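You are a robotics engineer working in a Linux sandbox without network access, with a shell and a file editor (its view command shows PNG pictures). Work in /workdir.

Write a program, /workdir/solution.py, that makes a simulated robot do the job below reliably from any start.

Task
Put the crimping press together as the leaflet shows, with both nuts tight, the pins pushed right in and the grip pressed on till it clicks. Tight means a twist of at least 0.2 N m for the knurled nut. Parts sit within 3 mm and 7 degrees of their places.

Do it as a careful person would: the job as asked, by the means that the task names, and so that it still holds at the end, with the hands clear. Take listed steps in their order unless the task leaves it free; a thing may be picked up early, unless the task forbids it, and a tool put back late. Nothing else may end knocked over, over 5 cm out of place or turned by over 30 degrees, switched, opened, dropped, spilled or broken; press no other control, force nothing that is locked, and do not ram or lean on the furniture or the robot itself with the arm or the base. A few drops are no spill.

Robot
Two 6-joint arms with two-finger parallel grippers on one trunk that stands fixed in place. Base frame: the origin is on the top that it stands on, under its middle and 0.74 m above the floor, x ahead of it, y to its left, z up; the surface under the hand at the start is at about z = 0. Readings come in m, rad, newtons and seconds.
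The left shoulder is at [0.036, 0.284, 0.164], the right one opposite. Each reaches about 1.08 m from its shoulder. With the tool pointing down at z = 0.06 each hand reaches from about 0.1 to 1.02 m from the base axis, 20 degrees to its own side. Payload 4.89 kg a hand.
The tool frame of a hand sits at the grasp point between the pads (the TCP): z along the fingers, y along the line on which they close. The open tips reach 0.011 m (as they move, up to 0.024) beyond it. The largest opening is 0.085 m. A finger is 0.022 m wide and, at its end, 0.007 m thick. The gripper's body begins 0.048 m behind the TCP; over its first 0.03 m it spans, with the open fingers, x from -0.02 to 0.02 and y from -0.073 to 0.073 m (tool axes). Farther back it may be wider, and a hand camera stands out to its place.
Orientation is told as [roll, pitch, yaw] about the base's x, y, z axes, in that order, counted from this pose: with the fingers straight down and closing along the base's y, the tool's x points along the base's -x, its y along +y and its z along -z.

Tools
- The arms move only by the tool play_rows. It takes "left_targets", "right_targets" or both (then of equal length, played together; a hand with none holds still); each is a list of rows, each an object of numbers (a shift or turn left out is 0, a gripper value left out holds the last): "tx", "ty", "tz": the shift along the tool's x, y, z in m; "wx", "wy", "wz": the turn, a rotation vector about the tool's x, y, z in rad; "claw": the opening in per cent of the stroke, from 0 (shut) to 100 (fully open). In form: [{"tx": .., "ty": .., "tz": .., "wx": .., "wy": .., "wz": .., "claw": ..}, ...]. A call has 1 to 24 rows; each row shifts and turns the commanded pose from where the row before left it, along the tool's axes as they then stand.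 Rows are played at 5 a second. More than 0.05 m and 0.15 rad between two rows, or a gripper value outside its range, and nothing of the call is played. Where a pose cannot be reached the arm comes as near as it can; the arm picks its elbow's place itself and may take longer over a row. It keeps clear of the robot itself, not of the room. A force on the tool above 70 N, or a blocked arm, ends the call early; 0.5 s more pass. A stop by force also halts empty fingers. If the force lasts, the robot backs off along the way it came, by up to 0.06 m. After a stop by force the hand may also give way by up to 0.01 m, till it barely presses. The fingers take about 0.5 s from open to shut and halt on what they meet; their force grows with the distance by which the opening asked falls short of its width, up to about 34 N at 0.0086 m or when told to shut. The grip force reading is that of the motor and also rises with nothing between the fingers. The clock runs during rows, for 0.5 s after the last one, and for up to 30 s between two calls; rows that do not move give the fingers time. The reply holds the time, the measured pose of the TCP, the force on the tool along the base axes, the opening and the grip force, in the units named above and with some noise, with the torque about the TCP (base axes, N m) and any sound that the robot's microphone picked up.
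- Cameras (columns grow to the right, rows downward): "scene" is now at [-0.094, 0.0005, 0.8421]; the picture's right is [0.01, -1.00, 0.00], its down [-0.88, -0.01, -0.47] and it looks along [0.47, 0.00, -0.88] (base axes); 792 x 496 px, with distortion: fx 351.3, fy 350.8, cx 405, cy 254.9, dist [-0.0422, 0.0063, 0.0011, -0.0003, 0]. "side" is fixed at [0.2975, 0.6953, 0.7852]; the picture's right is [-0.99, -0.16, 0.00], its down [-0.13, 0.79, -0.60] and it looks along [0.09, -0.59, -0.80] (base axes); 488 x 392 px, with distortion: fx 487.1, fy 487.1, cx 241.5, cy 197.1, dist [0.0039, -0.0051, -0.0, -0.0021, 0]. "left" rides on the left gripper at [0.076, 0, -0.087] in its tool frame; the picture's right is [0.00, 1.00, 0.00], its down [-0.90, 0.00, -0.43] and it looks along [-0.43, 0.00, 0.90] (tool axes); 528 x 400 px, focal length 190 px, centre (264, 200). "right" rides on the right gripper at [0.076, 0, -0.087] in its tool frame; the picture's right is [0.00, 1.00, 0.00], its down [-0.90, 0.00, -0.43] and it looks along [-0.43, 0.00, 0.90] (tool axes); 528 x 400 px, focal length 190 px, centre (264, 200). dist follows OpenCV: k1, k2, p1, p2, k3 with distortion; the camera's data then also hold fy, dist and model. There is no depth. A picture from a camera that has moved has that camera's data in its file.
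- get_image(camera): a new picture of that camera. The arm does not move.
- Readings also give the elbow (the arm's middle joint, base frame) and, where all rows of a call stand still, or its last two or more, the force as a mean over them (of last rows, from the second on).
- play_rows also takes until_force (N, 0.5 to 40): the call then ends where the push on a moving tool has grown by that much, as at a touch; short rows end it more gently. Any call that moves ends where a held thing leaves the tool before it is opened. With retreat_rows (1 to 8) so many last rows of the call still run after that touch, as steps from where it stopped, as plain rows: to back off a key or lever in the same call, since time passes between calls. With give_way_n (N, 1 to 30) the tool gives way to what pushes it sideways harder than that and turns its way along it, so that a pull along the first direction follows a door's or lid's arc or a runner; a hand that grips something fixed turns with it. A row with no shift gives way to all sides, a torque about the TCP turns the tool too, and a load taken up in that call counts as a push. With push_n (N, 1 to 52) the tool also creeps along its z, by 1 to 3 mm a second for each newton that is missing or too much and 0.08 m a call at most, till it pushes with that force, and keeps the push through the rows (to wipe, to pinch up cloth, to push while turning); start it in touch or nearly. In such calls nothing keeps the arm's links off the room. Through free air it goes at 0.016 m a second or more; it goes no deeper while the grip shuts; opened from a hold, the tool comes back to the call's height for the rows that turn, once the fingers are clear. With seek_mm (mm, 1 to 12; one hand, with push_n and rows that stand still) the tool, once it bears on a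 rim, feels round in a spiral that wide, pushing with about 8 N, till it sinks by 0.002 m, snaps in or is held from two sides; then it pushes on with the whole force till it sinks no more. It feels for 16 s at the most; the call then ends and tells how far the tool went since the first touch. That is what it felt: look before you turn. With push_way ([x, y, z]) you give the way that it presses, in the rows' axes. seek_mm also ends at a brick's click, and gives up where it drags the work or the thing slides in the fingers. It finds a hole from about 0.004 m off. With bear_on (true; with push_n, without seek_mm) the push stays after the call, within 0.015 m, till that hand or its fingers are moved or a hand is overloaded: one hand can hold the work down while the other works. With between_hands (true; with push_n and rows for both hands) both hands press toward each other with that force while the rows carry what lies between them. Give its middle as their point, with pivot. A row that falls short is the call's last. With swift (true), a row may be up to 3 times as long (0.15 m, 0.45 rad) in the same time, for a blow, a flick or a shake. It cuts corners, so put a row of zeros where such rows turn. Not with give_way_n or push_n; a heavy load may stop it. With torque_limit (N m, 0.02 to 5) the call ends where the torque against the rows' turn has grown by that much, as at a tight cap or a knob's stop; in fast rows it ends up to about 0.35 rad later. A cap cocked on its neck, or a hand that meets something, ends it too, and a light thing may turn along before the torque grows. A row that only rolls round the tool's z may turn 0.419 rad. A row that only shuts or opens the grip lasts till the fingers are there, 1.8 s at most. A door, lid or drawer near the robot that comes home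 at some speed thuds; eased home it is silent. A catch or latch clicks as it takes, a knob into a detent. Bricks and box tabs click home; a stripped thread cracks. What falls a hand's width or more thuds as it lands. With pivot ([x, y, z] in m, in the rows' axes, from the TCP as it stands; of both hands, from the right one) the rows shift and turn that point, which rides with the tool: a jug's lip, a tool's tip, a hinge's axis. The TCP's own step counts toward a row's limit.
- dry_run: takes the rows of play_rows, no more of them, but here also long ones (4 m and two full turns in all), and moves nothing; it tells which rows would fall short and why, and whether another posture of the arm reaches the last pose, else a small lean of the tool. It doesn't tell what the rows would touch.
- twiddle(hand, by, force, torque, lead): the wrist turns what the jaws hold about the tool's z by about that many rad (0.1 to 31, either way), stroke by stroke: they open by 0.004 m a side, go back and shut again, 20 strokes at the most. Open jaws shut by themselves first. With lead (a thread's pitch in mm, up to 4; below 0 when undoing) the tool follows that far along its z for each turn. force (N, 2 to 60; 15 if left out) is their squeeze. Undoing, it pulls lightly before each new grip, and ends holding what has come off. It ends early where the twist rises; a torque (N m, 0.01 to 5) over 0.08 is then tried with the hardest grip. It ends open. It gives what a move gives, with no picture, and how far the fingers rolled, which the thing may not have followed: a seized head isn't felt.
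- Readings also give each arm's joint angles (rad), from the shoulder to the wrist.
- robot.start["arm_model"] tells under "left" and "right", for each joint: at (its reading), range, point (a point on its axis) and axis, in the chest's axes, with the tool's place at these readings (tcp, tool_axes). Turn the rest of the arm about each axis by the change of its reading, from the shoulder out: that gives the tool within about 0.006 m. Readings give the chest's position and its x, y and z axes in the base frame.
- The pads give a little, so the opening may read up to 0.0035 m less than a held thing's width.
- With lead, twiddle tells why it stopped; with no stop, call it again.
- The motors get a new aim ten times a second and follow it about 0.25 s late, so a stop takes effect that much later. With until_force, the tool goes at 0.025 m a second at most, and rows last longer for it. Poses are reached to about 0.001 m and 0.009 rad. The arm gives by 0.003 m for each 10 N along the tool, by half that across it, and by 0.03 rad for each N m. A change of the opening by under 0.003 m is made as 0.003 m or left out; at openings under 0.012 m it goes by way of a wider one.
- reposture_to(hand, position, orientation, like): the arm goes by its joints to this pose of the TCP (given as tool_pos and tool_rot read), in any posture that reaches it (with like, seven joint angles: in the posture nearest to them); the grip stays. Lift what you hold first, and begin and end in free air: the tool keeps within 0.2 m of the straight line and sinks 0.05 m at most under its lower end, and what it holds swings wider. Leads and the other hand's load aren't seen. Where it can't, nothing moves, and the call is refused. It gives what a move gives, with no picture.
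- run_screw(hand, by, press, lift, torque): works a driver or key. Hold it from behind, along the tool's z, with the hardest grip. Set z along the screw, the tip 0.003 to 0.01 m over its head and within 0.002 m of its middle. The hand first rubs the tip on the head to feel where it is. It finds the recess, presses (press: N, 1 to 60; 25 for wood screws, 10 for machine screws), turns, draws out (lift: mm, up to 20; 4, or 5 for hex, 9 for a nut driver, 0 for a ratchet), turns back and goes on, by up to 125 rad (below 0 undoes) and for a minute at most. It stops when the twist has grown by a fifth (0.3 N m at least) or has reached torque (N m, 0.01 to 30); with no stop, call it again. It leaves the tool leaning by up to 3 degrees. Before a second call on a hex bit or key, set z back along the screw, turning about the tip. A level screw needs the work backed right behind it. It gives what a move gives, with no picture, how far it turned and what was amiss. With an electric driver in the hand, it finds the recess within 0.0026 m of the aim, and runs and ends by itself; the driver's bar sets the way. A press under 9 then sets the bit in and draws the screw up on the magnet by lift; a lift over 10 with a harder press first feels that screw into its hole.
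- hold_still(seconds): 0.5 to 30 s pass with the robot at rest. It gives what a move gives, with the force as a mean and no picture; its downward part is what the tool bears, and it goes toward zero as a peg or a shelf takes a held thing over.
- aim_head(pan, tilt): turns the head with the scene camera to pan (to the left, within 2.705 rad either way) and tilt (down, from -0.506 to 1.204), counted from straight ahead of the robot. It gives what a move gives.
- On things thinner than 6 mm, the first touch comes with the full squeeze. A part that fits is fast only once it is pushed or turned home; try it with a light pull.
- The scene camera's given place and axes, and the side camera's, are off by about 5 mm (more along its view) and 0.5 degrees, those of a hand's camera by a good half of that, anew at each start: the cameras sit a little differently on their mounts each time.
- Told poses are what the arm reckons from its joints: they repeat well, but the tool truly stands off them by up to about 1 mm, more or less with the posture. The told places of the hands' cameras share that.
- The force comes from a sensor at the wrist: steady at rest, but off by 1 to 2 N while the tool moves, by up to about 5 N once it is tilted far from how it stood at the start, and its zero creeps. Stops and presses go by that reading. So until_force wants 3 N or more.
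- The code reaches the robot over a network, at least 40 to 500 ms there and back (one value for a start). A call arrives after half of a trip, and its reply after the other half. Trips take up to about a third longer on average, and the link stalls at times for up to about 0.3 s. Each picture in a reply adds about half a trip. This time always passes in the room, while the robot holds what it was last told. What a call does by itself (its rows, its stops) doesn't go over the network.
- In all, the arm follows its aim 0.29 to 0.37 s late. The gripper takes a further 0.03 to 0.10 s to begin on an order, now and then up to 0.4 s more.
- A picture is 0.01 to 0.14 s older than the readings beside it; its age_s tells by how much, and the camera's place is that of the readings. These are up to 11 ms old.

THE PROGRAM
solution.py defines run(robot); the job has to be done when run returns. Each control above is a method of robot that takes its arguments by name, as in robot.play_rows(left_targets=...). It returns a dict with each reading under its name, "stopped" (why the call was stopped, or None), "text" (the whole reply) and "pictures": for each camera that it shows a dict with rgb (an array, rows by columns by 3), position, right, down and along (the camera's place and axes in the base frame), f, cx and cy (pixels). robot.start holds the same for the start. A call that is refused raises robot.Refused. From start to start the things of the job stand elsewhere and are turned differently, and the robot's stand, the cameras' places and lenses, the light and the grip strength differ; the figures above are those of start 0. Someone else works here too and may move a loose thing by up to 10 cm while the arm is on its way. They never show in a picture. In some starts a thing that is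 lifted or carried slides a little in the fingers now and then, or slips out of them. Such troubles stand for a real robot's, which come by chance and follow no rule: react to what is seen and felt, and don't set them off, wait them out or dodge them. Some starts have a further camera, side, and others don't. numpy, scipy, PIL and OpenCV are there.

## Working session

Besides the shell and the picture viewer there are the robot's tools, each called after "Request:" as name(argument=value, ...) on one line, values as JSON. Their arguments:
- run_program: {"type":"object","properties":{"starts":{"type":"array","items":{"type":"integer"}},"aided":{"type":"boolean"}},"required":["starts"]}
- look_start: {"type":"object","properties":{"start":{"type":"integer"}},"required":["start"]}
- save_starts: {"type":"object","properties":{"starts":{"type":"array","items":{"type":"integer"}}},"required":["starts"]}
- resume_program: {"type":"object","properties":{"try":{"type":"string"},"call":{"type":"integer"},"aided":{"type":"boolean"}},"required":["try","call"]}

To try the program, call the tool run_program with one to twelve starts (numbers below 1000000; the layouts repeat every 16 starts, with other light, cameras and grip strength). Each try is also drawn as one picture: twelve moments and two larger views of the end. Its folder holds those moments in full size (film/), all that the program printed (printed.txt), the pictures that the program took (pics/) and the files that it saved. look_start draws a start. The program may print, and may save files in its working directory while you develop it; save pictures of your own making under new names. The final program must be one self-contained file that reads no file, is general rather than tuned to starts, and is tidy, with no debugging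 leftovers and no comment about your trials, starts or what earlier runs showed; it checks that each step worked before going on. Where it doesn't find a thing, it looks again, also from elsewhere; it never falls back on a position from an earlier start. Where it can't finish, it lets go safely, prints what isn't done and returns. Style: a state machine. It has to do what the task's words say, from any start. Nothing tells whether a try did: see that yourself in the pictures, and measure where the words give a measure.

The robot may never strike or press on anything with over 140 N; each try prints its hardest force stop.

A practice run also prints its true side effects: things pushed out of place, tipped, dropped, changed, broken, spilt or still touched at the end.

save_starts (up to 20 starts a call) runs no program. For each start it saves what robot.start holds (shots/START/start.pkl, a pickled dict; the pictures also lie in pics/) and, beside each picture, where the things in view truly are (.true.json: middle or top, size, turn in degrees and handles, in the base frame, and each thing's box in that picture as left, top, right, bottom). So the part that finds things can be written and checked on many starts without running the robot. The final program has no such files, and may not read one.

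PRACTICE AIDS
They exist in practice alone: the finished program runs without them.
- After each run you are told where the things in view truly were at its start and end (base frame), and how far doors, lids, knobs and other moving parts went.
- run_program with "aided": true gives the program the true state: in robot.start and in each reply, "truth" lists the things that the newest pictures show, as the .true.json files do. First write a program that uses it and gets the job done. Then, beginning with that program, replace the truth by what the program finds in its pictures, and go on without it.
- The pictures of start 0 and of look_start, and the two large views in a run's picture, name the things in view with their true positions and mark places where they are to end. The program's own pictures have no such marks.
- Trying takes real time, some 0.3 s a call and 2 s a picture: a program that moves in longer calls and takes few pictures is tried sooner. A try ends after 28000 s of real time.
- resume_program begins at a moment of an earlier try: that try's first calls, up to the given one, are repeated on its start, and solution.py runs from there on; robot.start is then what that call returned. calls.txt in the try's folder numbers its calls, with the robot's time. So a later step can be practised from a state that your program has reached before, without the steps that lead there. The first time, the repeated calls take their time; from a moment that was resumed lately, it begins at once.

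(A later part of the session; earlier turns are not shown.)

```bash
cd /workdir; cat src/30_hand.py src/40_world.py src/60_arm.py
```

```text
# ---------------------------------------------------------------- the robot's own shape

STROKE = 85.2
CAMERA = shift(76, 0, -87) @ turn(-0.4445 * Y) @ turn(np.pi / 2 * Z)
POLE_BALLS = np.linspace((-15, 0, 0, 45), (-60, 0, 850, 45), 26)
HAND_BALLS = np.array([(79, 0, -97, 22), (55, 0, -110, 12), (-42, 0, -101, 28), (0, 0, -105, 42), (0, 0, -140, 42)], float)
ROUGH_HAND = np.vstack([HAND_BALLS, [(0, y, z, r) for s in SIDES for y, z, r in ((s * 35, -65, 35), (s * 45, -10, 22))]])


def tip_reach(opening):
    """How far the finger tips lie beyond the TCP."""
    return np.sqrt(57.15 ** 2 - (opening / 2 - 6) ** 2) - 32.9


def pad(opening, side):
    tip = tip_reach(opening)
    return box((-11, 11), side * (opening / 2 + np.array([0.2, 6.8])), (tip - 37.5, tip))


@functools.lru_cache(None)
def hand_pieces(opening):
    y, tip = opening / 2, tip_reach(opening)
    knuckle = (60 + 8 * np.sqrt(opening / STROKE), -63 - 0.3 * opening)
    outlines = [(9.5, [(y + 6, tip - 7), (y + 12, tip - 7), (y + 13.5, tip - 40), (y + 6, tip - 40)]),
                (14, [(y + 2, tip - 38), (y + 13, tip - 38), (y + 29, tip - 45), (y + 22, tip - 53), (y + 2, tip - 48)]),
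                (12, [(y + 29, tip - 45), (y + 19, tip - 50), (knuckle[0] - 14, knuckle[1] - 4), knuckle]),
                (19.5, [(y + 2, tip - 46), (y + 13, tip - 50), (20, -82), (7, -80)])]
    pieces = [slab([(-22, -48), (22, -48), (41, -70), (38, -95), (-38, -95), (-41, -70)], 0, (-18, 18))]
    for s in SIDES:
        pieces += [pad(opening, s)] + [slab([(s * a, b) for a, b in outline], 0, (-half, half)) for half, outline in outlines]
    return pieces


@functools.lru_cache(None)
def hand_shape(opening):
    return Shape(hand_pieces(opening), spacing=100.0)


@functools.lru_cache(None)
def hand_balls(opening):
    """The hand as rows of x, y, z, radius; the rough parts behind the fingers get some slack."""
    points = np.vstack([skin_of(corners, 4.0 if corners[:, 2].min() > -35 else 7.0) for corners in hand_pieces(opening)])
    return np.vstack([np.c_[points, np.where(points[:, 2] < tip_reach(opening) - 39, 1.5, 0.0)], HAND_BALLS])


def balls_along(capsules, step=35.0):
    ends = np.array([[(*a, r), (*b, r)] for a, b, r in capsules])
    counts = (np.linalg.norm(ends[:, 1] - ends[:, 0], axis=1) / step).astype(int) + 1
    return np.vstack([a + np.outer(np.arange(n + 1) / n, b - a) for (a, b), n in zip(ends, counts)])


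def gap_between(a, b):
    return (cdist(a[:, :3], b[:, :3]) - a[:, 3:] - b[:, 3]).min()


class Linkage:
    """Kinematics of one arm, elbow up, from the robot's own description of it."""

    def __init__(self, model, chest):
        points = chest + 1000 * np.array(model['point'])
        self.foot = points[0] * (1, 1, 0)
        self.height = points[1][2]
        self.upper, self.fore, self.wrist, self.flange = 425.0, 392.0, 100.0, 242.0
        self.offset = 134.0 * np.sign(-self.foot[1])
        self.ranges = np.array(model['range'])

    def frame(self, pan):
        return np.array([np.cos(pan), np.sin(pan), 0]), np.array([-np.sin(pan), np.cos(pan), 0])

    def solve(self, T, strict=True):
        """Pan, lift, bend and the wrist's nod, cock and spin for a tool pose, or None."""
        centre = T[:3, 3] - self.flange * T[:3, 2] - self.foot
        if np.hypot(*centre[:2]) < abs(self.offset) + 15:
            return None
        pan = heading(centre) - np.arcsin(self.offset / np.hypot(*centre[:2]))
        ahead, across = self.frame(pan)
        cock = np.arcsin(T[:3, 2] @ across)
        if abs(cock) > 1.2:
            return None
        link = unit(cross(T[:3, 2], across))
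        first = centre - self.wrist * link
        out, up = first @ ahead, first[2] - self.height
        cosine = (out ** 2 + up ** 2 - self.upper ** 2 - self.fore ** 2) / (2 * self.upper * self.fore)
        bend = np.arccos(np.clip(cosine, -1, 1))
        lift = np.arctan2(out, up) - np.arctan2(self.fore * np.sin(bend), self.upper + self.fore * np.cos(bend))
        nod = np.arctan2(link[2], link @ ahead)
        spin = np.arctan2(-T[:3, 1] @ link, -T[:3, 0] @ link)
        joints = np.array([pan, lift, 0, bend, lift + bend + nod, np.pi / 2, spin])
        inside = (joints > self.ranges[:, 0] + 0.05) & (joints < self.ranges[:, 1] - 0.05)
        if strict and not (bend > 0.3 and inside[[0, 1, 3, 4, 6]].all()):
            return None
        return np.array([pan, lift, bend, nod, cock, spin])

    def axes(self, pan, nod, cock, spin):
        return (turn(pan * Z) @ turn(-nod * Y) @ turn(cock * X) @ hanging(spin))[:3, :3]

    def links(self, T, posture):
        """Balls that fill the shoulder and upper arm, the forearm, and the wrist."""
        pan, lift, bend, nod = posture[:4]
        ahead, across = self.frame(pan)
        inward = across * np.sign(self.offset)
        shoulder = self.foot + self.height * Z
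        elbow = shoulder + self.upper * (np.sin(lift) * ahead + np.cos(lift) * Z)
        first = elbow + self.fore * (np.sin(lift + bend) * ahead + np.cos(lift + bend) * Z)
        centre = T[:3, 3] - self.flange * T[:3, 2]
        link = np.cos(nod) * ahead + np.sin(nod) * Z
        root = [(self.foot + 20 * Z, self.foot + 60 * Z, 68), (self.foot + 60 * Z, shoulder + 20 * Z, 60),
                (shoulder + 38 * inward, shoulder + 158 * inward, 60), (shoulder + 138 * inward, elbow + 138 * inward, 50)]
        fore = [(elbow + 27 * inward, elbow + 147 * inward, 56), (elbow + 7 * inward, first + 7 * inward, 40)]
        wrist = [(first - 13 * inward, first + 127 * inward, 40), (centre - 120 * link, centre, 40),
                 (centre - 20 * T[:3, 2], centre + 100 * T[:3, 2], 40)]
        return balls_along(root), balls_along(fore), balls_along(wrist)

    def sweep(self, A, B):
        """Tool poses from A to B, swung round the arm's foot, or None if either is out of reach."""
        a, b = self.solve(A, strict=False), self.solve(B)
        if a is None or b is None:
            return None
        ends = [np.r_[heading(T[:3, 3] - self.foot), np.hypot(*(T[:3, 3] - self.foot)[:2]), T[2, 3], q[[0, 3, 4, 5]]]
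                for T, q in ((A, a), (B, b))]
        poses = []
        for way, out, z, *wrist in np.linspace(*ends, 41):
            poses.append(pose(self.foot + (out * np.cos(way), out * np.sin(way), z), self.axes(*wrist)))
        need = max(max(distance(p, q) / 46, np.linalg.norm(turn_of(inverse(p) @ q)) / 0.14) for p, q in zip(poses, poses[1:]))
        count = int(40 * need) + 1
        return [pose(self.foot + (out * np.cos(way), out * np.sin(way), z), self.axes(*wrist))
                for way, out, z, *wrist in np.linspace(*ends, count + 1)[1:]]


# ---------------------------------------------------------------- what stands where

class Thing:
    """One part, with its pose as last seen."""

    def __init__(self, kind, T, flat=True):
        self.kind, self.shape, self.pose, self.flat = kind, kind.shape, T, flat
        self.fitted = False

    @property
    def centre(self):
        return apply(self.pose, self.shape.middle)


class World:
    """The press frame, and the parts that are in no hand."""

    def __init__(self, frame, feet):
        self.frame, self.feet = frame, feet
        self.things, self.in_hand = [], []

    def lacks(self, kind):
        return kind.count - sum(t.kind is kind for t in self.things + self.in_hand)

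    def loose(self, kinds=KINDS):
        return [t for t in self.things if t.kind in kinds and not t.fitted]

    def bodies(self, skip=()):
        fixtures = [(shape, self.frame) for shape in (BASE, BOARD, HOLDERS, ROOM, TABLE) if shape not in skip]
        return fixtures + [(t.shape, t.pose) for t in self.things if t not in skip]

    def gap(self, balls, skip=(), least=30.0):
        """How near the balls come to anything, up to least."""
        columns = np.ascontiguousarray(balls.T)
        low, high = (columns[:3] - columns[3]).min(1), (columns[:3] + columns[3]).max(1)
        for shape, T in self.bodies(skip):
            middle = T[:3, :3] @ shape.middle + T[:3, 3]
            if np.maximum(low - middle, middle - high).max() < shape.radius + least:
                least = shape.gap(T, columns.T, least)
        return least

    def ground(self, points):
        """The height of the table, the board or the base under the points."""
        local = apply(inverse(self.frame), points)[..., :2]
        on = [((local > low[:2]) & (local < high[:2])).all(-1) for low, high in (BASE.bounds[0], BOARD.bounds[0])]
        return np.select(on, (BASE_TOP, BOARD_TOP), 0.0)

    def is_open(self, points):
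        """Which points lie over the table, and not under the robot or the leaflet."""
        x, y, _ = np.moveaxis(apply(inverse(self.frame), points), -1, 0)
        beside = np.min([np.linalg.norm((points - foot)[..., :2], axis=-1) for foot in self.feet], 0) > 80
        return beside & (x < 400) & (abs(y) < 640) & ((x < 200) | (abs(y) > 215))

    def board_edge(self, point):
        """The outward direction of the board's nearest edge, and the distance from it."""
        local, (low, high) = apply(inverse(self.frame), point), BOARD.bounds[0]
        beyond = np.r_[(local - high)[:2], (low - local)[:2]]
        return self.frame[:3, :3] @ (X, Y, -X, -Y)[beyond.argmax()], abs(beyond.max())

    def dropped(self, shape, T):
        """The pose let down on to the ground."""
        skin = placed(T, shape.skin)[:, :3]
        return shift(z=(self.ground(skin) - skin[:, 2]).max()) @ T

    def gap_to_rest(self, kind, T):
        """How far a part floats over the fixtures (above 0) or is sunk in them; 0 in its holder."""
        if any(distance(T, self.frame @ home) < 15 for home in kind.homes):
            return 0.0
        return self.gap(placed(T, kind.shape.skin), self.things)


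# ---------------------------------------------------------------- arms

class Rig:
    """The robot, with its newest readings."""

    def __init__(self, robot):
        self.robot, self.reading = robot, robot.start
        self.world = None
        self.arms = [Arm(self, side) for side in ('left', 'right')]
        self.arms[0].other, self.arms[1].other = self.arms[::-1]

    def call(self, name, **arguments):
        try:
            reply = getattr(self.robot, name)(**arguments)
        except self.robot.Refused as refusal:
            raise Trouble(f'{name} was refused: {refusal}')
        if 'left_tool_pos' in reply:
            self.reading = reply
        return reply


class Arm:
    """One arm with its hand and camera."""

    SELF_MARGIN, CRUISE = 10.0, 66.0

    def __init__(self, rig, side):
        self.rig, self.side, self.other = rig, side, None
        self.linkage = Linkage(rig.reading['arm_model'][side], 1000 * np.array(rig.reading['chest position']))
        self.aim = self.pose
        self.parking = pose(self.linkage.foot * (1, 0.95, 0) + (400, 0, 340)) @ hanging()
        self.mount = Estimate(CAMERA, (3, 3, 3, 0.006, 0.006, 0.006))
        self.held, self.held_at = None, None

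    def read(self, name):
        return np.array(self.rig.reading[f'{self.side}_{name}'], float)

    @property
    def pose(self):
        return pose(1000 * self.read('tool_pos')) @ hanging(*self.read('tool_rot')[::-1])

    @property
    def opening(self):
        return 1000 * float(self.read('opening'))

    # ------------------------------------------------------------ playing rows

    def rows(self, poses):
        steps = [inverse(A) @ B for A, B in zip([self.aim] + poses, poses)]
        return [dict(zip(('tx', 'ty', 'tz', 'wx', 'wy', 'wz'), np.r_[S[:3, 3] / 1000, turn_of(S)].round(6).tolist()))
                for S in steps]

    def play(self, poses, opening=None, **options):
        """One call of rows through the poses; gives the reply."""
        rows = self.rows(poses)
        if opening is not None:
            rows[0]['claw'] = float(np.clip(100 * opening / STROKE, 0, 100))
        reply = self.rig.call('play_rows', **{f'{self.side}_targets': rows}, **options)
        self.aim = self.pose if reply['stopped'] else poses[-1]
        return reply

    def follow(self, poses, opening=None, rest=0):
        """Go through the poses in free air."""
        poses = poses + poses[-1:] * rest
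        for k in range(0, len(poses), 24):
            stopped = self.play(poses[k:k + 24], None if k else opening)['stopped']
            if stopped or distance(self.pose, self.aim) > 5 or twist(self.pose, self.aim) > 0.04:
                self.settle()
                raise Trouble(f'the {self.side} hand did not get through: {stopped or "out of reach"}')

    def settle(self):
        self.play([self.aim])
        self.aim = self.pose

    def move(self, goal, step=46.0, **more):
        self.follow(line(self.aim, goal, step), **more)

    def feel(self, goal, force, step=4.0):
        """Go straight toward a pose till something pushes back that hard; gives the distance that is left."""
        poses = line(self.aim, goal, step)
        for k in range(0, len(poses), 24):
            if self.play(poses[k:k + 24], until_force=force)['stopped']:
                break
        return distance(self.pose, goal)

    def seek(self, way, force, width=4):
        """Feel round for a hole while pushing along a way."""
        self.play([self.aim] * 2, push_n=force, seek_mm=width, push_way=(way @ self.aim[:3, :3]).round(4).tolist())
        self.aim = self.pose

    def set_opening(self, opening):
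        self.play([self.aim] * 2, opening)

    def look(self):
        shot = self.rig.call('get_image', camera=self.side)['pictures'][self.side]
        self.aim = self.pose
        return Picture(shot, self.pose, self.mount, self.opening)

    def can_reach(self, poses):
        keep = np.unique(np.linspace(0, len(poses) - 1, 24).round().astype(int))
        reply = self.rig.call('dry_run', **{f'{self.side}_targets': self.rows([poses[k] for k in keep])})
        return 'fall short' not in reply['text']

    # ------------------------------------------------------------ keeping clear

    def body(self, T=None):
        """Balls that fill the arm's root, its forearm, and its wrist and hand; None if T is out of reach."""
        posture = self.linkage.solve(self.pose if T is None else T, strict=T is not None)
        T = self.pose if T is None else T
        if posture is None:
            return None
        root, fore, wrist = self.linkage.links(T, posture)
        return root, fore, np.vstack([wrist, placed(T, ROUGH_HAND)])

    def parked_balls(self):
        return np.vstack(self.body(self.parking))

    def neighbours(self, parked=False):
        """Balls that fill the head's pole and the other arm."""
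        return np.vstack([POLE_BALLS, *([self.other.parked_balls] if parked else self.other.body() or ())])

    def arm_gaps(self, T, neighbours):
        """Clearance of the arm from the room, and of arm and hand from the robot itself."""
        body = self.body(T)
        if body is None:
            return -99.0, -99.0
        root, fore, end = body
        own = min(gap_between(end, root), gap_between(np.vstack([fore, end]), neighbours),
                  gap_between(end[-len(ROUGH_HAND):], fore))
        return self.rig.world.gap(np.vstack([fore, end[:-len(ROUGH_HAND)]])), own

    def hand_and_load(self, T, opening):
        load = [placed(self.held_at, self.held.shape.skin[::2])] if self.held else []
        return placed(T, np.vstack([hand_balls(round(opening)), *load]))

    def hand_gap(self, T, opening, skip=(), least=30.0):
        return self.rig.world.gap(self.hand_and_load(T, opening), skip, least)

    def lowest(self, T):
        balls = self.hand_and_load(T, self.opening)
        return (balls[:, 2] - balls[:, 3]).min()

    def is_clear(self, start, poses, opening, margin, ends):
        """Whether a way keeps its margin; near each of the ends, (pose, gap), it may keep less."""
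        neighbours = self.neighbours()

        def spare(T):
            need = min([margin] + [gap - 0.7 + 0.1 * max(distance(T, end) - 30, 0) for end, gap in ends])
            return self.hand_gap(T, opening, least=margin + 45) - need

        for A, B in zip([start] + poses, poses):
            room, own = self.arm_gaps(B, neighbours)
            left = spare(B)
            if left < 0 or room < 10 or own < self.SELF_MARGIN:
                return False
            if left < distance(A, B) + 130 * twist(A, B) and min(map(spare, line(A, B, max(left, 10)))) < 0:
                return False
        return True

    def legs(self, stops, opening, margin, ends):
        """The poses of a way through the stops, with a pause at each; None if it is not clear."""
        poses = []
        for A, B in zip(stops, stops[1:]):
            if distance(A, B) + 100 * twist(A, B) > 0.01:
                leg = line(A, B) if twist(A, B) < 0.2 and distance(A, B) < 250 else self.linkage.sweep(A, B)
                if leg is None or not self.is_clear(A, leg, opening, margin, ends):
                    return None
                poses += poses[-1:] + leg
        return poses or stops[-1:]

    def detours(self, start, goal, is_open):
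        """Lists of corners between start and goal, the lowest and simplest first."""
        def over(A, B):
            for height in np.arange(min(A[2, 3], B[2, 3]), 420, 25):
                corners = [shift(z=max(height - T[2, 3], 0)) @ T for T in (A, B)]
                if distance(A, B) < 40 or min(map(self.lowest, corners)) > self.CRUISE:
                    yield corners

        def way_out(T):
            asides = [T, T @ shift(z=-50)] + [pose(d * turn(a * DEG * Z)[:3, 0]) @ T for d in (30, 70) for a in range(0, 360, 45)]
            return next((A for A in asides if is_open([T, A, shift(z=max(300 - A[2, 3], 0)) @ A])), T)

        yield from over(start, goal)
        A, B = way_out(start), way_out(goal)
        if A is not start or B is not goal:
            yield from ([A, *corners, B] for corners in over(A, B))
        bearing = unit((start[:3, 3] + goal[:3, 3] - 2 * self.linkage.foot) * (1, 1, 0))
        for height, out in itertools.product((280, 380), (380, 500)):
            hub = pose(self.linkage.foot + out * bearing + height * Z) @ hanging(heading(bearing))
            yield from ([hub], [start @ shift(z=-50), hub, goal @ shift(z=-50)], [A, shift(z=100) @ A, hub, shift(z=100) @ B, B])

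    def route(self, start, goal, opening):
        """A clear way from start to goal, or None."""
        ends = [(T, self.hand_gap(T, opening)) for T in (start, goal)]
        for margin in (14.0, 5.0) if self.linkage.solve(goal) is not None else ():
            walk = functools.partial(self.legs, opening=opening, margin=margin, ends=ends)
            for corners in self.detours(start, goal, walk):
                poses = walk([start, *corners, goal])
                if poses:
                    return poses
        return None

    def travel(self, goal, opening=None, rest=0):
        """Go to a pose by a clear way, and set the opening of an empty hand on the way."""
        if opening and opening < self.opening - 25:
            self.set_opening(opening)
        poses = self.route(self.aim, goal, max(self.opening, opening or 0))
        if poses is None:
            raise Trouble(f'no clear way for the {self.side} hand')
        self.follow(poses, opening, rest)

    def park(self):
        if distance(self.aim, self.parking) + 100 * twist(self.aim, self.parking) > 20:
            self.travel(self.parking)
```

```bash
cd /workdir; cat src/65_plan.py src/70_watch.py src/75_fit.py src/80_job.py
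```

```text
# ---------------------------------------------------------------- choosing grasps and views

Hold = namedtuple('Hold', 'cost tool width')
Grasp = namedtuple('Grasp', 'cost arm hold pick opening delivery')
Delivery = namedtuple('Delivery', 'cost place short')
Delivery.__doc__ = "The part's pose in its place, and how far short of it the hand has to let go."
BACK_OFF, LET_GO = 58.0, 7.0


def lean_of(T):
    return np.arccos(np.clip(-T[..., 2, 2], -1, 1))


def lean_cost(T):
    """Upright is best; a lean that lowers the camera is worst."""
    return 2 * lean_of(T) + 3 * lean_of(T) ** 2 + 2 * np.maximum(-T[..., 2, 0], 0)


@functools.lru_cache(None)
def holds_of(kind):
    """Tool poses in the part's frame; those of a round part count for any turn about its axis."""
    holds = []
    for site in kind.sites:
        first = -Z if abs(site.closing[2]) < 0.1 else unit(cross(site.closing, Y))
        for closing in [site.closing] + [-site.closing] * (not kind.round):
            level = pose(site.centre, np.column_stack([cross(closing, first), closing, first]))
            for pitch, (k, depth), offset in itertools.product(np.arange(-170, 181, 10), enumerate(site.depths), (0, 5.5, -5.5)):
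                tool = level @ turn(pitch * DEG * Y) @ shift(offset, 0, depth - tip_reach(site.width))
                holds.append(Hold(site.cost + 0.6 * k + 0.25 * abs(offset), tool, site.width))
    return holds


@functools.lru_cache(None)
def hold_is_sound(kind, k):
    """Whether only the pads touch the part."""
    hold = holds_of(kind)[k]
    return kind.shape.gap(inverse(hold.tool), hand_balls(round(hold.width + 2)), 1.0) > 0.2


def variants(kind, T, step=15):
    """The poses in which a part looks just as it does in T."""
    spins = np.arange(0, 360, step) if kind.round else [0]
    return np.array([T @ S @ turn(a * DEG * Z) for S in kind.symmetries for a in spins])


def as_it_stands(kind, T):
    """The look-alike of T that is most upright."""
    return max((T @ S for S in kind.symmetries), key=lambda T: T[2, 2])


def tightness(gap):
    return max(4.0 - gap, 0) ** 2 / 3


class Planner:
    """Chooses the arm, the hold and the poses that take a part to a place."""

    def __init__(self, rig):
        self.rig, self.world = rig, rig.world
        self.barred = []

    def arm_cost(self, arm, T):
        """How awkward a tool pose is for an arm; None where it cannot take it."""
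        room, own = arm.arm_gaps(T, arm.neighbours(parked=True))
        if room < 12 or own < arm.SELF_MARGIN + 3 or any(
                a is arm and distance(T, B) < 60 and twist(T, B) < 0.25 for a, B in self.barred):
            return None
        return max(60 - own, 0) / 15 + max(abs(arm.linkage.solve(T)[5]) - 2.0, 0) * 3

    def delivery(self, arm, step, hold, places=None):
        """The best way to bring a part so held to its place; or None."""
        world, best = self.world, None
        way = world.frame[:3, :3] @ step.way
        places = variants(step.kind, world.frame @ step.place) if places is None else places
        tools = places @ hold.tool
        costs = lean_cost(tools) + 1.2 * (1 + tools[:, :3, 0] @ world.frame[:3, 0])
        for k in np.argsort(costs):
            if best and costs[k] >= best.cost:
                break
            ends = [pose(-back * way) @ tools[k] for back in (step.drop, step.run + 10)]
            awkward = [self.arm_cost(arm, T) for T in ends] if lean_of(tools[k]) <= step.lean + 0.01 else [None]
            if None in awkward:
                continue
            gap, short = 9.0, None
            for back in np.r_[np.arange(step.run + 10, step.drop, -8), np.arange(step.drop, 0, -2), 0]:
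                here = world.gap(placed(pose(-back * way) @ tools[k], hand_balls(round(hold.width + LET_GO))), least=5.0)
                if here < (0.8 if back <= 0 or back > step.drop else 2.0):
                    break
                gap, short = min(gap, here), back
            if short is not None and short <= step.drop:
                cost = costs[k] + max(awkward) + short / 20 + tightness(gap) / 3
                if not best or cost < best.cost:
                    best = Delivery(cost, places[k], short)
        return best

    def pick_cost(self, thing, hold, pick):
        """The cost and the opening for taking a thing at a tool pose; or None."""
        options = []
        for spare in (11, 6):
            balls, gap = hand_balls(round(hold.width + spare)), 4.0
            for back in (0, 7, 15, 25, BACK_OFF):
                near = placed(pick @ shift(z=-back), balls)
                gap = min(self.world.gap(near, [thing], gap), thing.shape.gap(thing.pose, near, gap) + 1.0)
                if gap < 1.2:
                    break
            else:
                options.append((tightness(gap) + (11 - spare) / 5, hold.width + spare))
                if gap > 3:
                    break
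        return min(options, default=None)

    def candidates(self, thing, step, arms):
        """Ways to take a thing, (least cost, cost of the pick's pose, arm, number of the hold, tool pose), best first."""
        kind, world = thing.kind, self.world
        holds = holds_of(kind)
        tools = np.array([hold.tool for hold in holds])
        picks = variants(kind, thing.pose)[:, None] @ tools
        finals = variants(kind, world.frame @ step.place)[:, None] @ tools
        tips = np.array([box((-11, 11), np.array([-10, 10]) + hold.width / 2 * np.array([-1, 1]), [tip_reach(hold.width)])
                         for hold in holds])
        tips = tips @ picks[..., :3, :3].swapaxes(2, 3) + picks[..., None, :3, 3]
        possible = ((lean_of(picks) < 62 * DEG) & (lean_of(finals).min(0) < step.lean + 0.01)
                    & ((tips[..., 2] - world.ground(tips)).min(2) > 1.2))
        costs = []
        for arm in arms:
            away = (thing.centre - arm.linkage.foot) * (1, 1, 0)
            cost = (np.array([hold.cost for hold in holds]) + 1.3 * lean_cost(picks) + np.linalg.norm(away) / 200
                    + 0.6 * (1 + picks[..., :3, 0] @ unit(away + 300 * X)))
            if len(arms) == 1:
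                cost = cost + 1.5 * np.linalg.norm(picks[..., :3, :3] - arm.aim[:3, :3], axis=(2, 3))
            costs.append(np.where(possible, cost, np.inf))
        floor = np.array(costs) + lean_cost(finals).min(0)
        for a, v, k in zip(*np.unravel_index(np.argsort(floor, None)[:np.isfinite(floor).sum()], floor.shape)):
            if hold_is_sound(kind, k):
                yield floor[a, v, k], costs[a][v, k], arms[a], k, picks[v, k]

    def grasp(self, thing, step, arms=None):
        """The cheapest grasp of a thing that serves a step; or None."""
        best, deliveries, blocked, patience = None, {}, set(), 60
        for floor, cost, arm, k, pick in self.candidates(thing, step, arms or self.rig.arms):
            if floor > (best.cost - 0.2 if best else 24) or not patience:
                break
            hold, bearing = holds_of(thing.kind)[k], (arm, *np.r_[pick[:3, :3].ravel() * 20, pick[:3, 3] / 15].round())
            if bearing in blocked or deliveries.get((arm, k), True) is None:
                continue
            awkward = [self.arm_cost(arm, T) for T in (pick, pick @ shift(z=-BACK_OFF), shift(z=35) @ pick)]
            if None in awkward:
                blocked.add(bearing)
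                continue
            patience -= best is not None
            taking = self.pick_cost(thing, hold, pick)
            if not taking or best and floor + max(awkward) + taking[0] > best.cost:
                continue
            if (arm, k) not in deliveries:
                deliveries[arm, k] = self.delivery(arm, step, hold)
            if deliveries[arm, k]:
                cost += max(awkward) + taking[0] + deliveries[arm, k].cost
                if not best or cost < best.cost:
                    best = Grasp(cost, arm, hold, pick, taking[1], deliveries[arm, k])
        return best

    def rest_step(self, thing, shunned=()):
        """A step that stands a part upright on the freest spot of the board."""
        kind, world = thing.kind, self.world
        spots = [shift(x, y, BOARD_TOP) for x in range(-70, 101, 20) for y in range(-330, 331, 20)]

        def merit(spot):
            room = world.gap(np.array([[*(world.frame @ spot)[:3, 3] + 20 * Z, 0.0]]), [thing, BOARD, TABLE], 150.0)
            return (min(room - kind.shape.radius, 60) - abs(spot[0, 3] - 20) / 10 - np.linalg.norm((world.frame @ spot)[:3, 3] - thing.centre) / 30
                    - 40 * any(distance(spot, S) < 70 for S in shunned))

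        spot = max(spots, key=merit) @ swing(kind.rest, -Z)
        return Step(kind, shift(z=BOARD_TOP - apply(spot, kind.shape.corners)[:, 2].min()) @ spot, 15, lean=60 * DEG)

    def views(self, arm, centre, earlier=(), near=None, ranges=(160, 200, 260), skip=()):
        """Tool poses from which the camera sees a place well and from another side than the earlier eyes, best first."""
        near, options = arm.aim if near is None else near, []
        for yaw, slant, reach in itertools.product(np.arange(0, 360, 20) * DEG, np.array([8, 25, 42, 55]) * DEG, ranges):
            sight = np.sin(slant) * np.array([np.cos(yaw), np.sin(yaw), 0]) - np.cos(slant) * Z
            T = pose(centre - reach * sight) @ hanging(yaw, 20 * DEG - slant) @ pose(-CAMERA[:3, 3])
            alike = sum(max(40 * DEG - angle(sight, centre - eye), 0) for eye in earlier)
            options.append((twist(T, near) + 9 * alike + reach / 60 + 2 * abs(slant - 36 * DEG), T))
        around, bodies = centre + lattice(9, 9, 9, 0), self.world.bodies([TABLE, BOARD, *skip])
        for _, T in sorted(options, key=lambda option: option[0]):
            awkward = self.arm_cost(arm, T)
            if (awkward is not None and awkward < 3 and arm.hand_gap(T, arm.opening) > 14
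                    and in_sight(around, (T @ CAMERA)[:3, 3], bodies).mean() > 0.85):
                yield T


# ---------------------------------------------------------------- watching the work

SURVEY = [(170, 300, 290, 0, 0), (20, 330, 290, 0, 10), (-100, 250, 290, 0, 25), (-20, 90, 290, 0, 20),
          (90, 110, 290, 0, 0), (-10, 70, 270, -90, 0), (-90, 0, 220, 0, -10)]
LOCAL = (1.5, 1.5, 1.2, 0.003, 0.003, 0.005)
GRIPPED, SLID = (0.3, 0.1, 0.05, 0.003, 0.003, 0.003), (3, 0.1, 3, 0.01, 0.1, 0.01)


class Watch:
    """Takes pictures and keeps the world in step with them."""

    def __init__(self, rig):
        self.rig, self.world = rig, rig.world

    def look(self, arm):
        picture = arm.look()
        picture.wood = [(BOARD, self.world.frame)]
        return picture

    def survey(self, round_):
        """Pictures of the whole work area; later rounds look from other places."""
        pictures = []
        aside = turn(2.4 * round_ * Z)[:3, 0] * min(round_, 1) * 55
        for arm, side in zip(self.rig.arms, SIDES):
            arm.other.park()
            for x, y, z, yaw, pitch in SURVEY:
                eye = self.world.frame @ pose(aside + (x, side * y, z)) @ hanging(side * yaw * DEG, pitch * DEG)
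                way = arm.route(arm.aim, eye @ pose(-CAMERA[:3, 3]), arm.opening)
                if way:
                    arm.follow(way, STROKE, rest=2)
                    pictures.append(self.look(arm))
        return pictures

    def refit(self, thing, pictures):
        """Fit a loose thing to close pictures; gives the guess."""
        views = pictures, self.world.bodies([TABLE, BOARD, thing])
        finder = Finder(self.world, pictures)
        guesses = [finder.identify(thing.kind, [(thing.pose, FLAT if thing.flat else FREE)], views, 2, 1)]
        if len(thing.kind.homes) > 1:
            guesses.append(finder.at_home(thing.kind, [thing]))
        return strongest(guesses)

    def local_frame(self, picture, load=()):
        """The press frame as this one picture shows it, which is free of the errors of the arm."""
        world = self.world
        frame = Estimate(world.frame, LOCAL, picture.tool)
        members = [(BASE, world.frame, BASE)] + [(t.shape, t.pose, t) for t in world.things if t.fitted]
        sightings = [Sighting(picture, shape, frame, world.bodies([TABLE, BOARD, key]) + list(load), offset=inverse(world.frame) @ T)
                     for shape, T, key in members]
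        adjust(sightings, [frame], (3, 2, 2))
        return frame.pose, agreement(sightings)[1]

    def in_hand(self, arm, picture):
        """The held part's pose in the tool frame."""
        kind, pinch = arm.held.kind, shift(z=tip_reach(arm.opening) - 6)

        def sighting(T, spread=None):
            return Sighting(picture, kind.shape, Estimate(T, spread, pinch), self.world.bodies([TABLE, BOARD]), picture.tool)

        shifts, starts = lattice(1.5, 9, 0, 9), []
        for tilt in np.arange(-24, 25, 4) * DEG:
            T = pinch @ turn(tilt * Y) @ inverse(pinch) @ arm.held_at
            support = sighting(T).support(shifts, kind.colour, 2)
            starts.append((support.max(), pose(shifts[support.argmax()]) @ T))
        fits = [sighting(arm.held_at, GRIPPED), sighting(max(starts, key=lambda start: start[0])[1], SLID)]
        for fit in fits:
            adjust([fit], [fit.estimate], (3, 2, 2))
        (firm, share), (slid, _) = (agreement([fit], kind.colour) for fit in fits)
        has_slid = False
        note('in hand', round(firm), round(slid), round(share, 2), off(arm.held_at, fits[0].estimate.pose), off(arm.held_at, fits[1].estimate.pose))
        return fits[int(has_slid)].estimate.pose

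    def check(self, thing, step, picture):
        """How far short of its place a fitted part is seen, and how well it shows there."""
        frame = self.local_frame(picture)[0]
        bodies = self.world.bodies([TABLE, BOARD, thing])
        place = inverse(self.world.frame) @ thing.pose
        backs = np.arange(-3, step.run + 1, 1.0)
        fit = Sighting(picture, thing.shape, Estimate(place, (0.5, 0.5, 0.5, 0.01, 0.01, 0.01)), bodies, frame)
        back = backs[fit.support(-np.outer(backs, step.way), thing.kind.colour).argmax()]
        fit.estimate = Estimate(pose(-back * step.way) @ place, (1, 1, 1, 0.01, 0.01, 0.01), shift(*place[:3, 3]))
        adjust([fit], [fit.estimate], (3, 2, 2))
        note('check', back, off(place, fit.estimate.pose), np.round(agreement([fit], thing.kind.colour), 2))
        return (place - fit.estimate.pose)[:3, 3] @ step.way, agreement([fit], thing.kind.colour)[1]


# ---------------------------------------------------------------- putting a held part in its place

HOVER = 6.0
THREAD, PITCH, NUT_TORQUE = 7.0, 1.25, 0.4


class Fitting:
    """The last stretch of a step: the tool pose with the part in its place, and the way there."""

    def __init__(self, arm, step, frame, delivery):
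        self.arm, self.step, self.short = arm, step, delivery.short
        self.way = frame[:3, :3] @ step.way
        self.goal = delivery.place @ inverse(arm.held_at)

    def at(self, back):
        return pose(-back * self.way) @ self.goal

    @property
    def start(self):
        return self.at(self.step.run + HOVER) if self.step.kind is not DIE else shift(z=HOVER) @ self.at(self.step.run)

    @property
    def left(self):
        """How far the part still is from its place."""
        return (self.goal - self.arm.pose)[:3, 3] @ self.way

    def follow_hand(self):
        """Take the hand's sideways position as the true one."""
        self.goal = pose((self.arm.pose - self.at(self.left))[:3, 3]) @ self.goal

    def advance(self, back, force, step):
        self.arm.feel(self.at(back), force, step)
        note('advance', back, 'left', round(self.left, 2), off(self.at(self.left), self.arm.pose), self.arm.read('wrist_force'), self.arm.read('wrist_torque'))
        return self.left < back + 1.5

    def thread(self, back):
        """Bring the part up to that far from its place, and feel for the way where it meets a rim."""
        stops = [b for entry in self.step.entries for b in (entry + 4, entry - 3) if b > back] + [back]
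        for k, stop in enumerate(stops):
            if self.left < stop + 0.5:
                continue
            for attempt in range(3):
                if self.advance(stop, 6.0, 2.0 if k % 2 or self.left - stop < 8 else 5.0):
                    break
                if attempt == 2:
                    raise Trouble(f'the {self.step.kind.name} sticks {self.left:.0f} mm short of its place')
                self.arm.seek(self.way, 10.0)
                note('seek', self.arm.rig.reading['text'][:300], off(self.at(self.left), self.arm.pose))
                self.follow_hand()

    def put(self):
        step = self.step
        if step.kind is DIE:
            self.arm.feel(shift(z=-3) @ self.at(step.run), 3.0, 1.5)
            note('touch', off(self.at(step.run), self.arm.pose), self.arm.read('wrist_force'))
            self.goal = shift(z=self.arm.pose[2, 3] - self.goal[2, 3] + 0.2 + self.arm.read('wrist_force')[2] / 2.6) @ self.goal
            self.arm.move(self.at(step.run))
        if self.short:
            return self.thread(self.short)
        if step.kind is NUT:
            return self.screw_on()
        self.thread(4.0)
        self.advance(-3 - step.push / 2.5, step.push, 1.5)
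        if abs(self.left) > 2.5:
            raise Trouble(f'the {step.kind.name} stopped {self.left:.1f} mm short of its place')

    def screw_on(self):
        """Set a nut on the start of the thread, take it anew right over its axis, and run it down tight."""
        arm = self.arm
        self.thread(THREAD + 2)
        self.advance(0, 4.0, 1.5)
        nut = arm.pose @ arm.held_at
        arm.set_opening(arm.opening + 8)
        over = turned_in_place(pose(nut[:3, 3] + (6 + tip_reach(26)) * Z, arm.aim[:3, :3]), swing(arm.aim[:3, 2], -Z))
        arm.move(over, 3, rest=1)
        spin, rolled = arm.read('joint angles')[-1], 0.0
        for _ in range(6):
            reply = arm.rig.call('twiddle', hand=arm.side, by=31.0, force=15, torque=NUT_TORQUE, lead=PITCH)
            arm.aim = arm.pose
            note('twiddle', off(over, arm.pose), [l for l in reply['text'].split('\n') if not l.startswith(('left', 'right', 'chest', 'head'))], reply['stopped'], list(reply))
            if 'torque asked' in reply['text']:
                break
        back = spin - arm.read('joint angles')[-1]
        arm.follow([arm.aim @ turn(share * back * Z) for share in np.linspace(0, 1, int(abs(back) / 0.4) + 2)[1:]])


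# ---------------------------------------------------------------- the job, as a state machine

class State(enum.Enum):
    FIND_BASE, SURVEY, CHOOSE, APPROACH, PICK, ALIGN, INSERT, CHECK, RECOVER, FINISH, DONE = range(11)


class Job:
    """Each state is a method that does its part and names the next state."""

    def __init__(self, robot):
        self.rig = Rig(robot)
        self.world = self.rig.world = World(np.eye(4), [arm.linkage.foot for arm in self.rig.arms])
        self.planner, self.watch = Planner(self.rig), Watch(self.rig)
        self.todo, self.rounds, self.troubles = list(LEAFLET), 0, 0
        self.thing = self.step = self.grasp = self.fitting = None

    def run(self, state=State.FIND_BASE):
        while state is not State.DONE:
            try:
                state = getattr(self, state.name.lower())()
            except Trouble as trouble:
                print(f'{state.name}: {trouble}')
                state = State.RECOVER

    def find_base(self):
        self.world.frame = find_base(self.rig.robot.start['pictures']['scene'])
        return State.SURVEY

    def survey(self):
        pictures = self.watch.survey(self.rounds)
        if not self.rounds:
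            self.world.frame = calibrate(self.world.frame, pictures)
        self.rounds += 1
        Finder(self.world, pictures).search(KINDS)
        note('survey', self.world.frame[:3, 3], 'lacks', [k.name for k in KINDS if self.world.lacks(k)])
        return State.CHOOSE

    def choose(self):
        if not self.todo:
            return State.FINISH
        step = self.todo[0]
        things = sorted(self.world.loose([step.kind]), key=lambda t: distance(t.pose, self.world.frame @ step.place))
        if not things:
            return State.SURVEY if self.rounds < 3 else State.FINISH
        for self.thing, self.step in [(t, step) for t in things] + [(t, self.planner.rest_step(t)) for t in things]:
            self.grasp = self.planner.grasp(self.thing, self.step)
            if self.grasp:
                return State.APPROACH
        raise Trouble(f'there is no way to take the {step.kind.name}')

    def approach(self):
        arm, thing = self.grasp.arm, self.thing
        arm.other.park()
        pictures = []
        if not thing.flat or thing.kind is PIVOT_PIN:
            hover = self.grasp.pick @ shift(z=-BACK_OFF)
            arm.travel(next(self.planner.views(arm, thing.centre, [(hover @ CAMERA)[:3, 3]], hover, skip=[thing])), rest=2)
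            pictures.append(self.watch.look(arm))
        arm.travel(self.grasp.pick @ shift(z=-BACK_OFF), self.grasp.opening, rest=2)
        pictures.append(self.watch.look(arm))
        guess = self.watch.refit(thing, pictures)
        note('refit', round(guess.evidence), round(guess.share, 2), (guess.pose - thing.pose)[:3, 3], round(twist(guess.pose, thing.pose) / DEG, 1))
        if guess.share < thing.kind.sure:
            self.world.things.remove(thing)
            Finder(self.world, pictures).search([thing.kind])
            return State.CHOOSE
        change = guess.pose @ inverse(thing.pose)
        if thing.kind.round:
            change = turned_in_place(pose(apply(guess.pose, thing.shape.middle)), swing(thing.pose[:3, 2], guess.pose[:3, 2])) @ pose(-thing.centre)
        thing.pose, thing.flat = change @ thing.pose, guess.flat
        if twist(change, np.eye(4)) > 4 * DEG:
            self.grasp = self.planner.grasp(thing, self.step, [arm])
            arm.travel(self.grasp.pick @ shift(z=-BACK_OFF), self.grasp.opening)
            return State.PICK
        self.grasp = self.grasp._replace(pick=change @ self.grasp.pick)
        return State.PICK

    def pick(self):
        arm, hold, pick = self.grasp.arm, self.grasp.hold, self.grasp.pick
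        arm.move(pick @ shift(z=-BACK_OFF + 14))
        if arm.feel(pick, 4.0, 5.0) > 2:
            raise Trouble(f'the fingers met something over the {self.thing.kind.name}')
        arm.set_opening(0)
        note('grip', round(arm.opening, 1), hold.width, off(pick, arm.pose), arm.read('wrist_force'), arm.read('grasp_force'))
        if abs(arm.opening - (hold.width - 1)) > 3:
            raise Trouble(f'the fingers missed the {self.thing.kind.name}')
        self.world.things.remove(self.thing)
        self.world.in_hand = [self.thing]
        seen = inverse(arm.pose) @ pick
        arm.held, arm.held_at = self.thing, shift(seen[0, 3], 0, seen[2, 3]) @ turn(turn_of(seen) * Y) @ inverse(hold.tool)
        arm.move(shift(z=35) @ arm.aim, 12)
        return State.ALIGN

    def align(self):
        arm, step, delivery = self.grasp.arm, self.step, self.grasp.delivery
        arm.travel(shift(z=4) @ Fitting(arm, step, self.world.frame, delivery).start, rest=2)
        picture = self.watch.look(arm)
        arm.held_at = self.watch.in_hand(arm, picture)
        frame, share = self.watch.local_frame(picture, [(arm.held.shape, arm.pose @ arm.held_at)])
        place = frame @ inverse(self.world.frame) @ delivery.place
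        note('frame', round(share, 2), (place - delivery.place)[:3, 3], turn_of(frame @ inverse(self.world.frame)) * 1000)
        self.fitting = Fitting(arm, step, frame, delivery._replace(place=place))
        arm.move(self.fitting.start, rest=1)
        return State.INSERT

    def insert(self):
        arm, thing = self.grasp.arm, self.thing
        self.fitting.put()
        arm.set_opening(max(arm.opening, self.grasp.hold.width + LET_GO))
        arm.held, self.world.in_hand = None, []
        thing.pose, thing.flat, thing.fitted = self.grasp.delivery.place, True, self.step is self.todo[0]
        self.world.things.append(thing)
        arm.move(arm.aim @ shift(z=-45), 12, rest=2)
        return State.CHECK if thing.fitted else State.CHOOSE

    def check(self):
        self.watch.check(self.thing, self.step, self.watch.look(self.grasp.arm))
        print(f'the {self.thing.kind.name} is in')
        self.todo.pop(0)
        return State.CHOOSE

    def recover(self):
        return State.DONE

    def finish(self):
        for arm in self.rig.arms:
            arm.park()
        return State.DONE


def run(robot):
    Job(robot).run()
```

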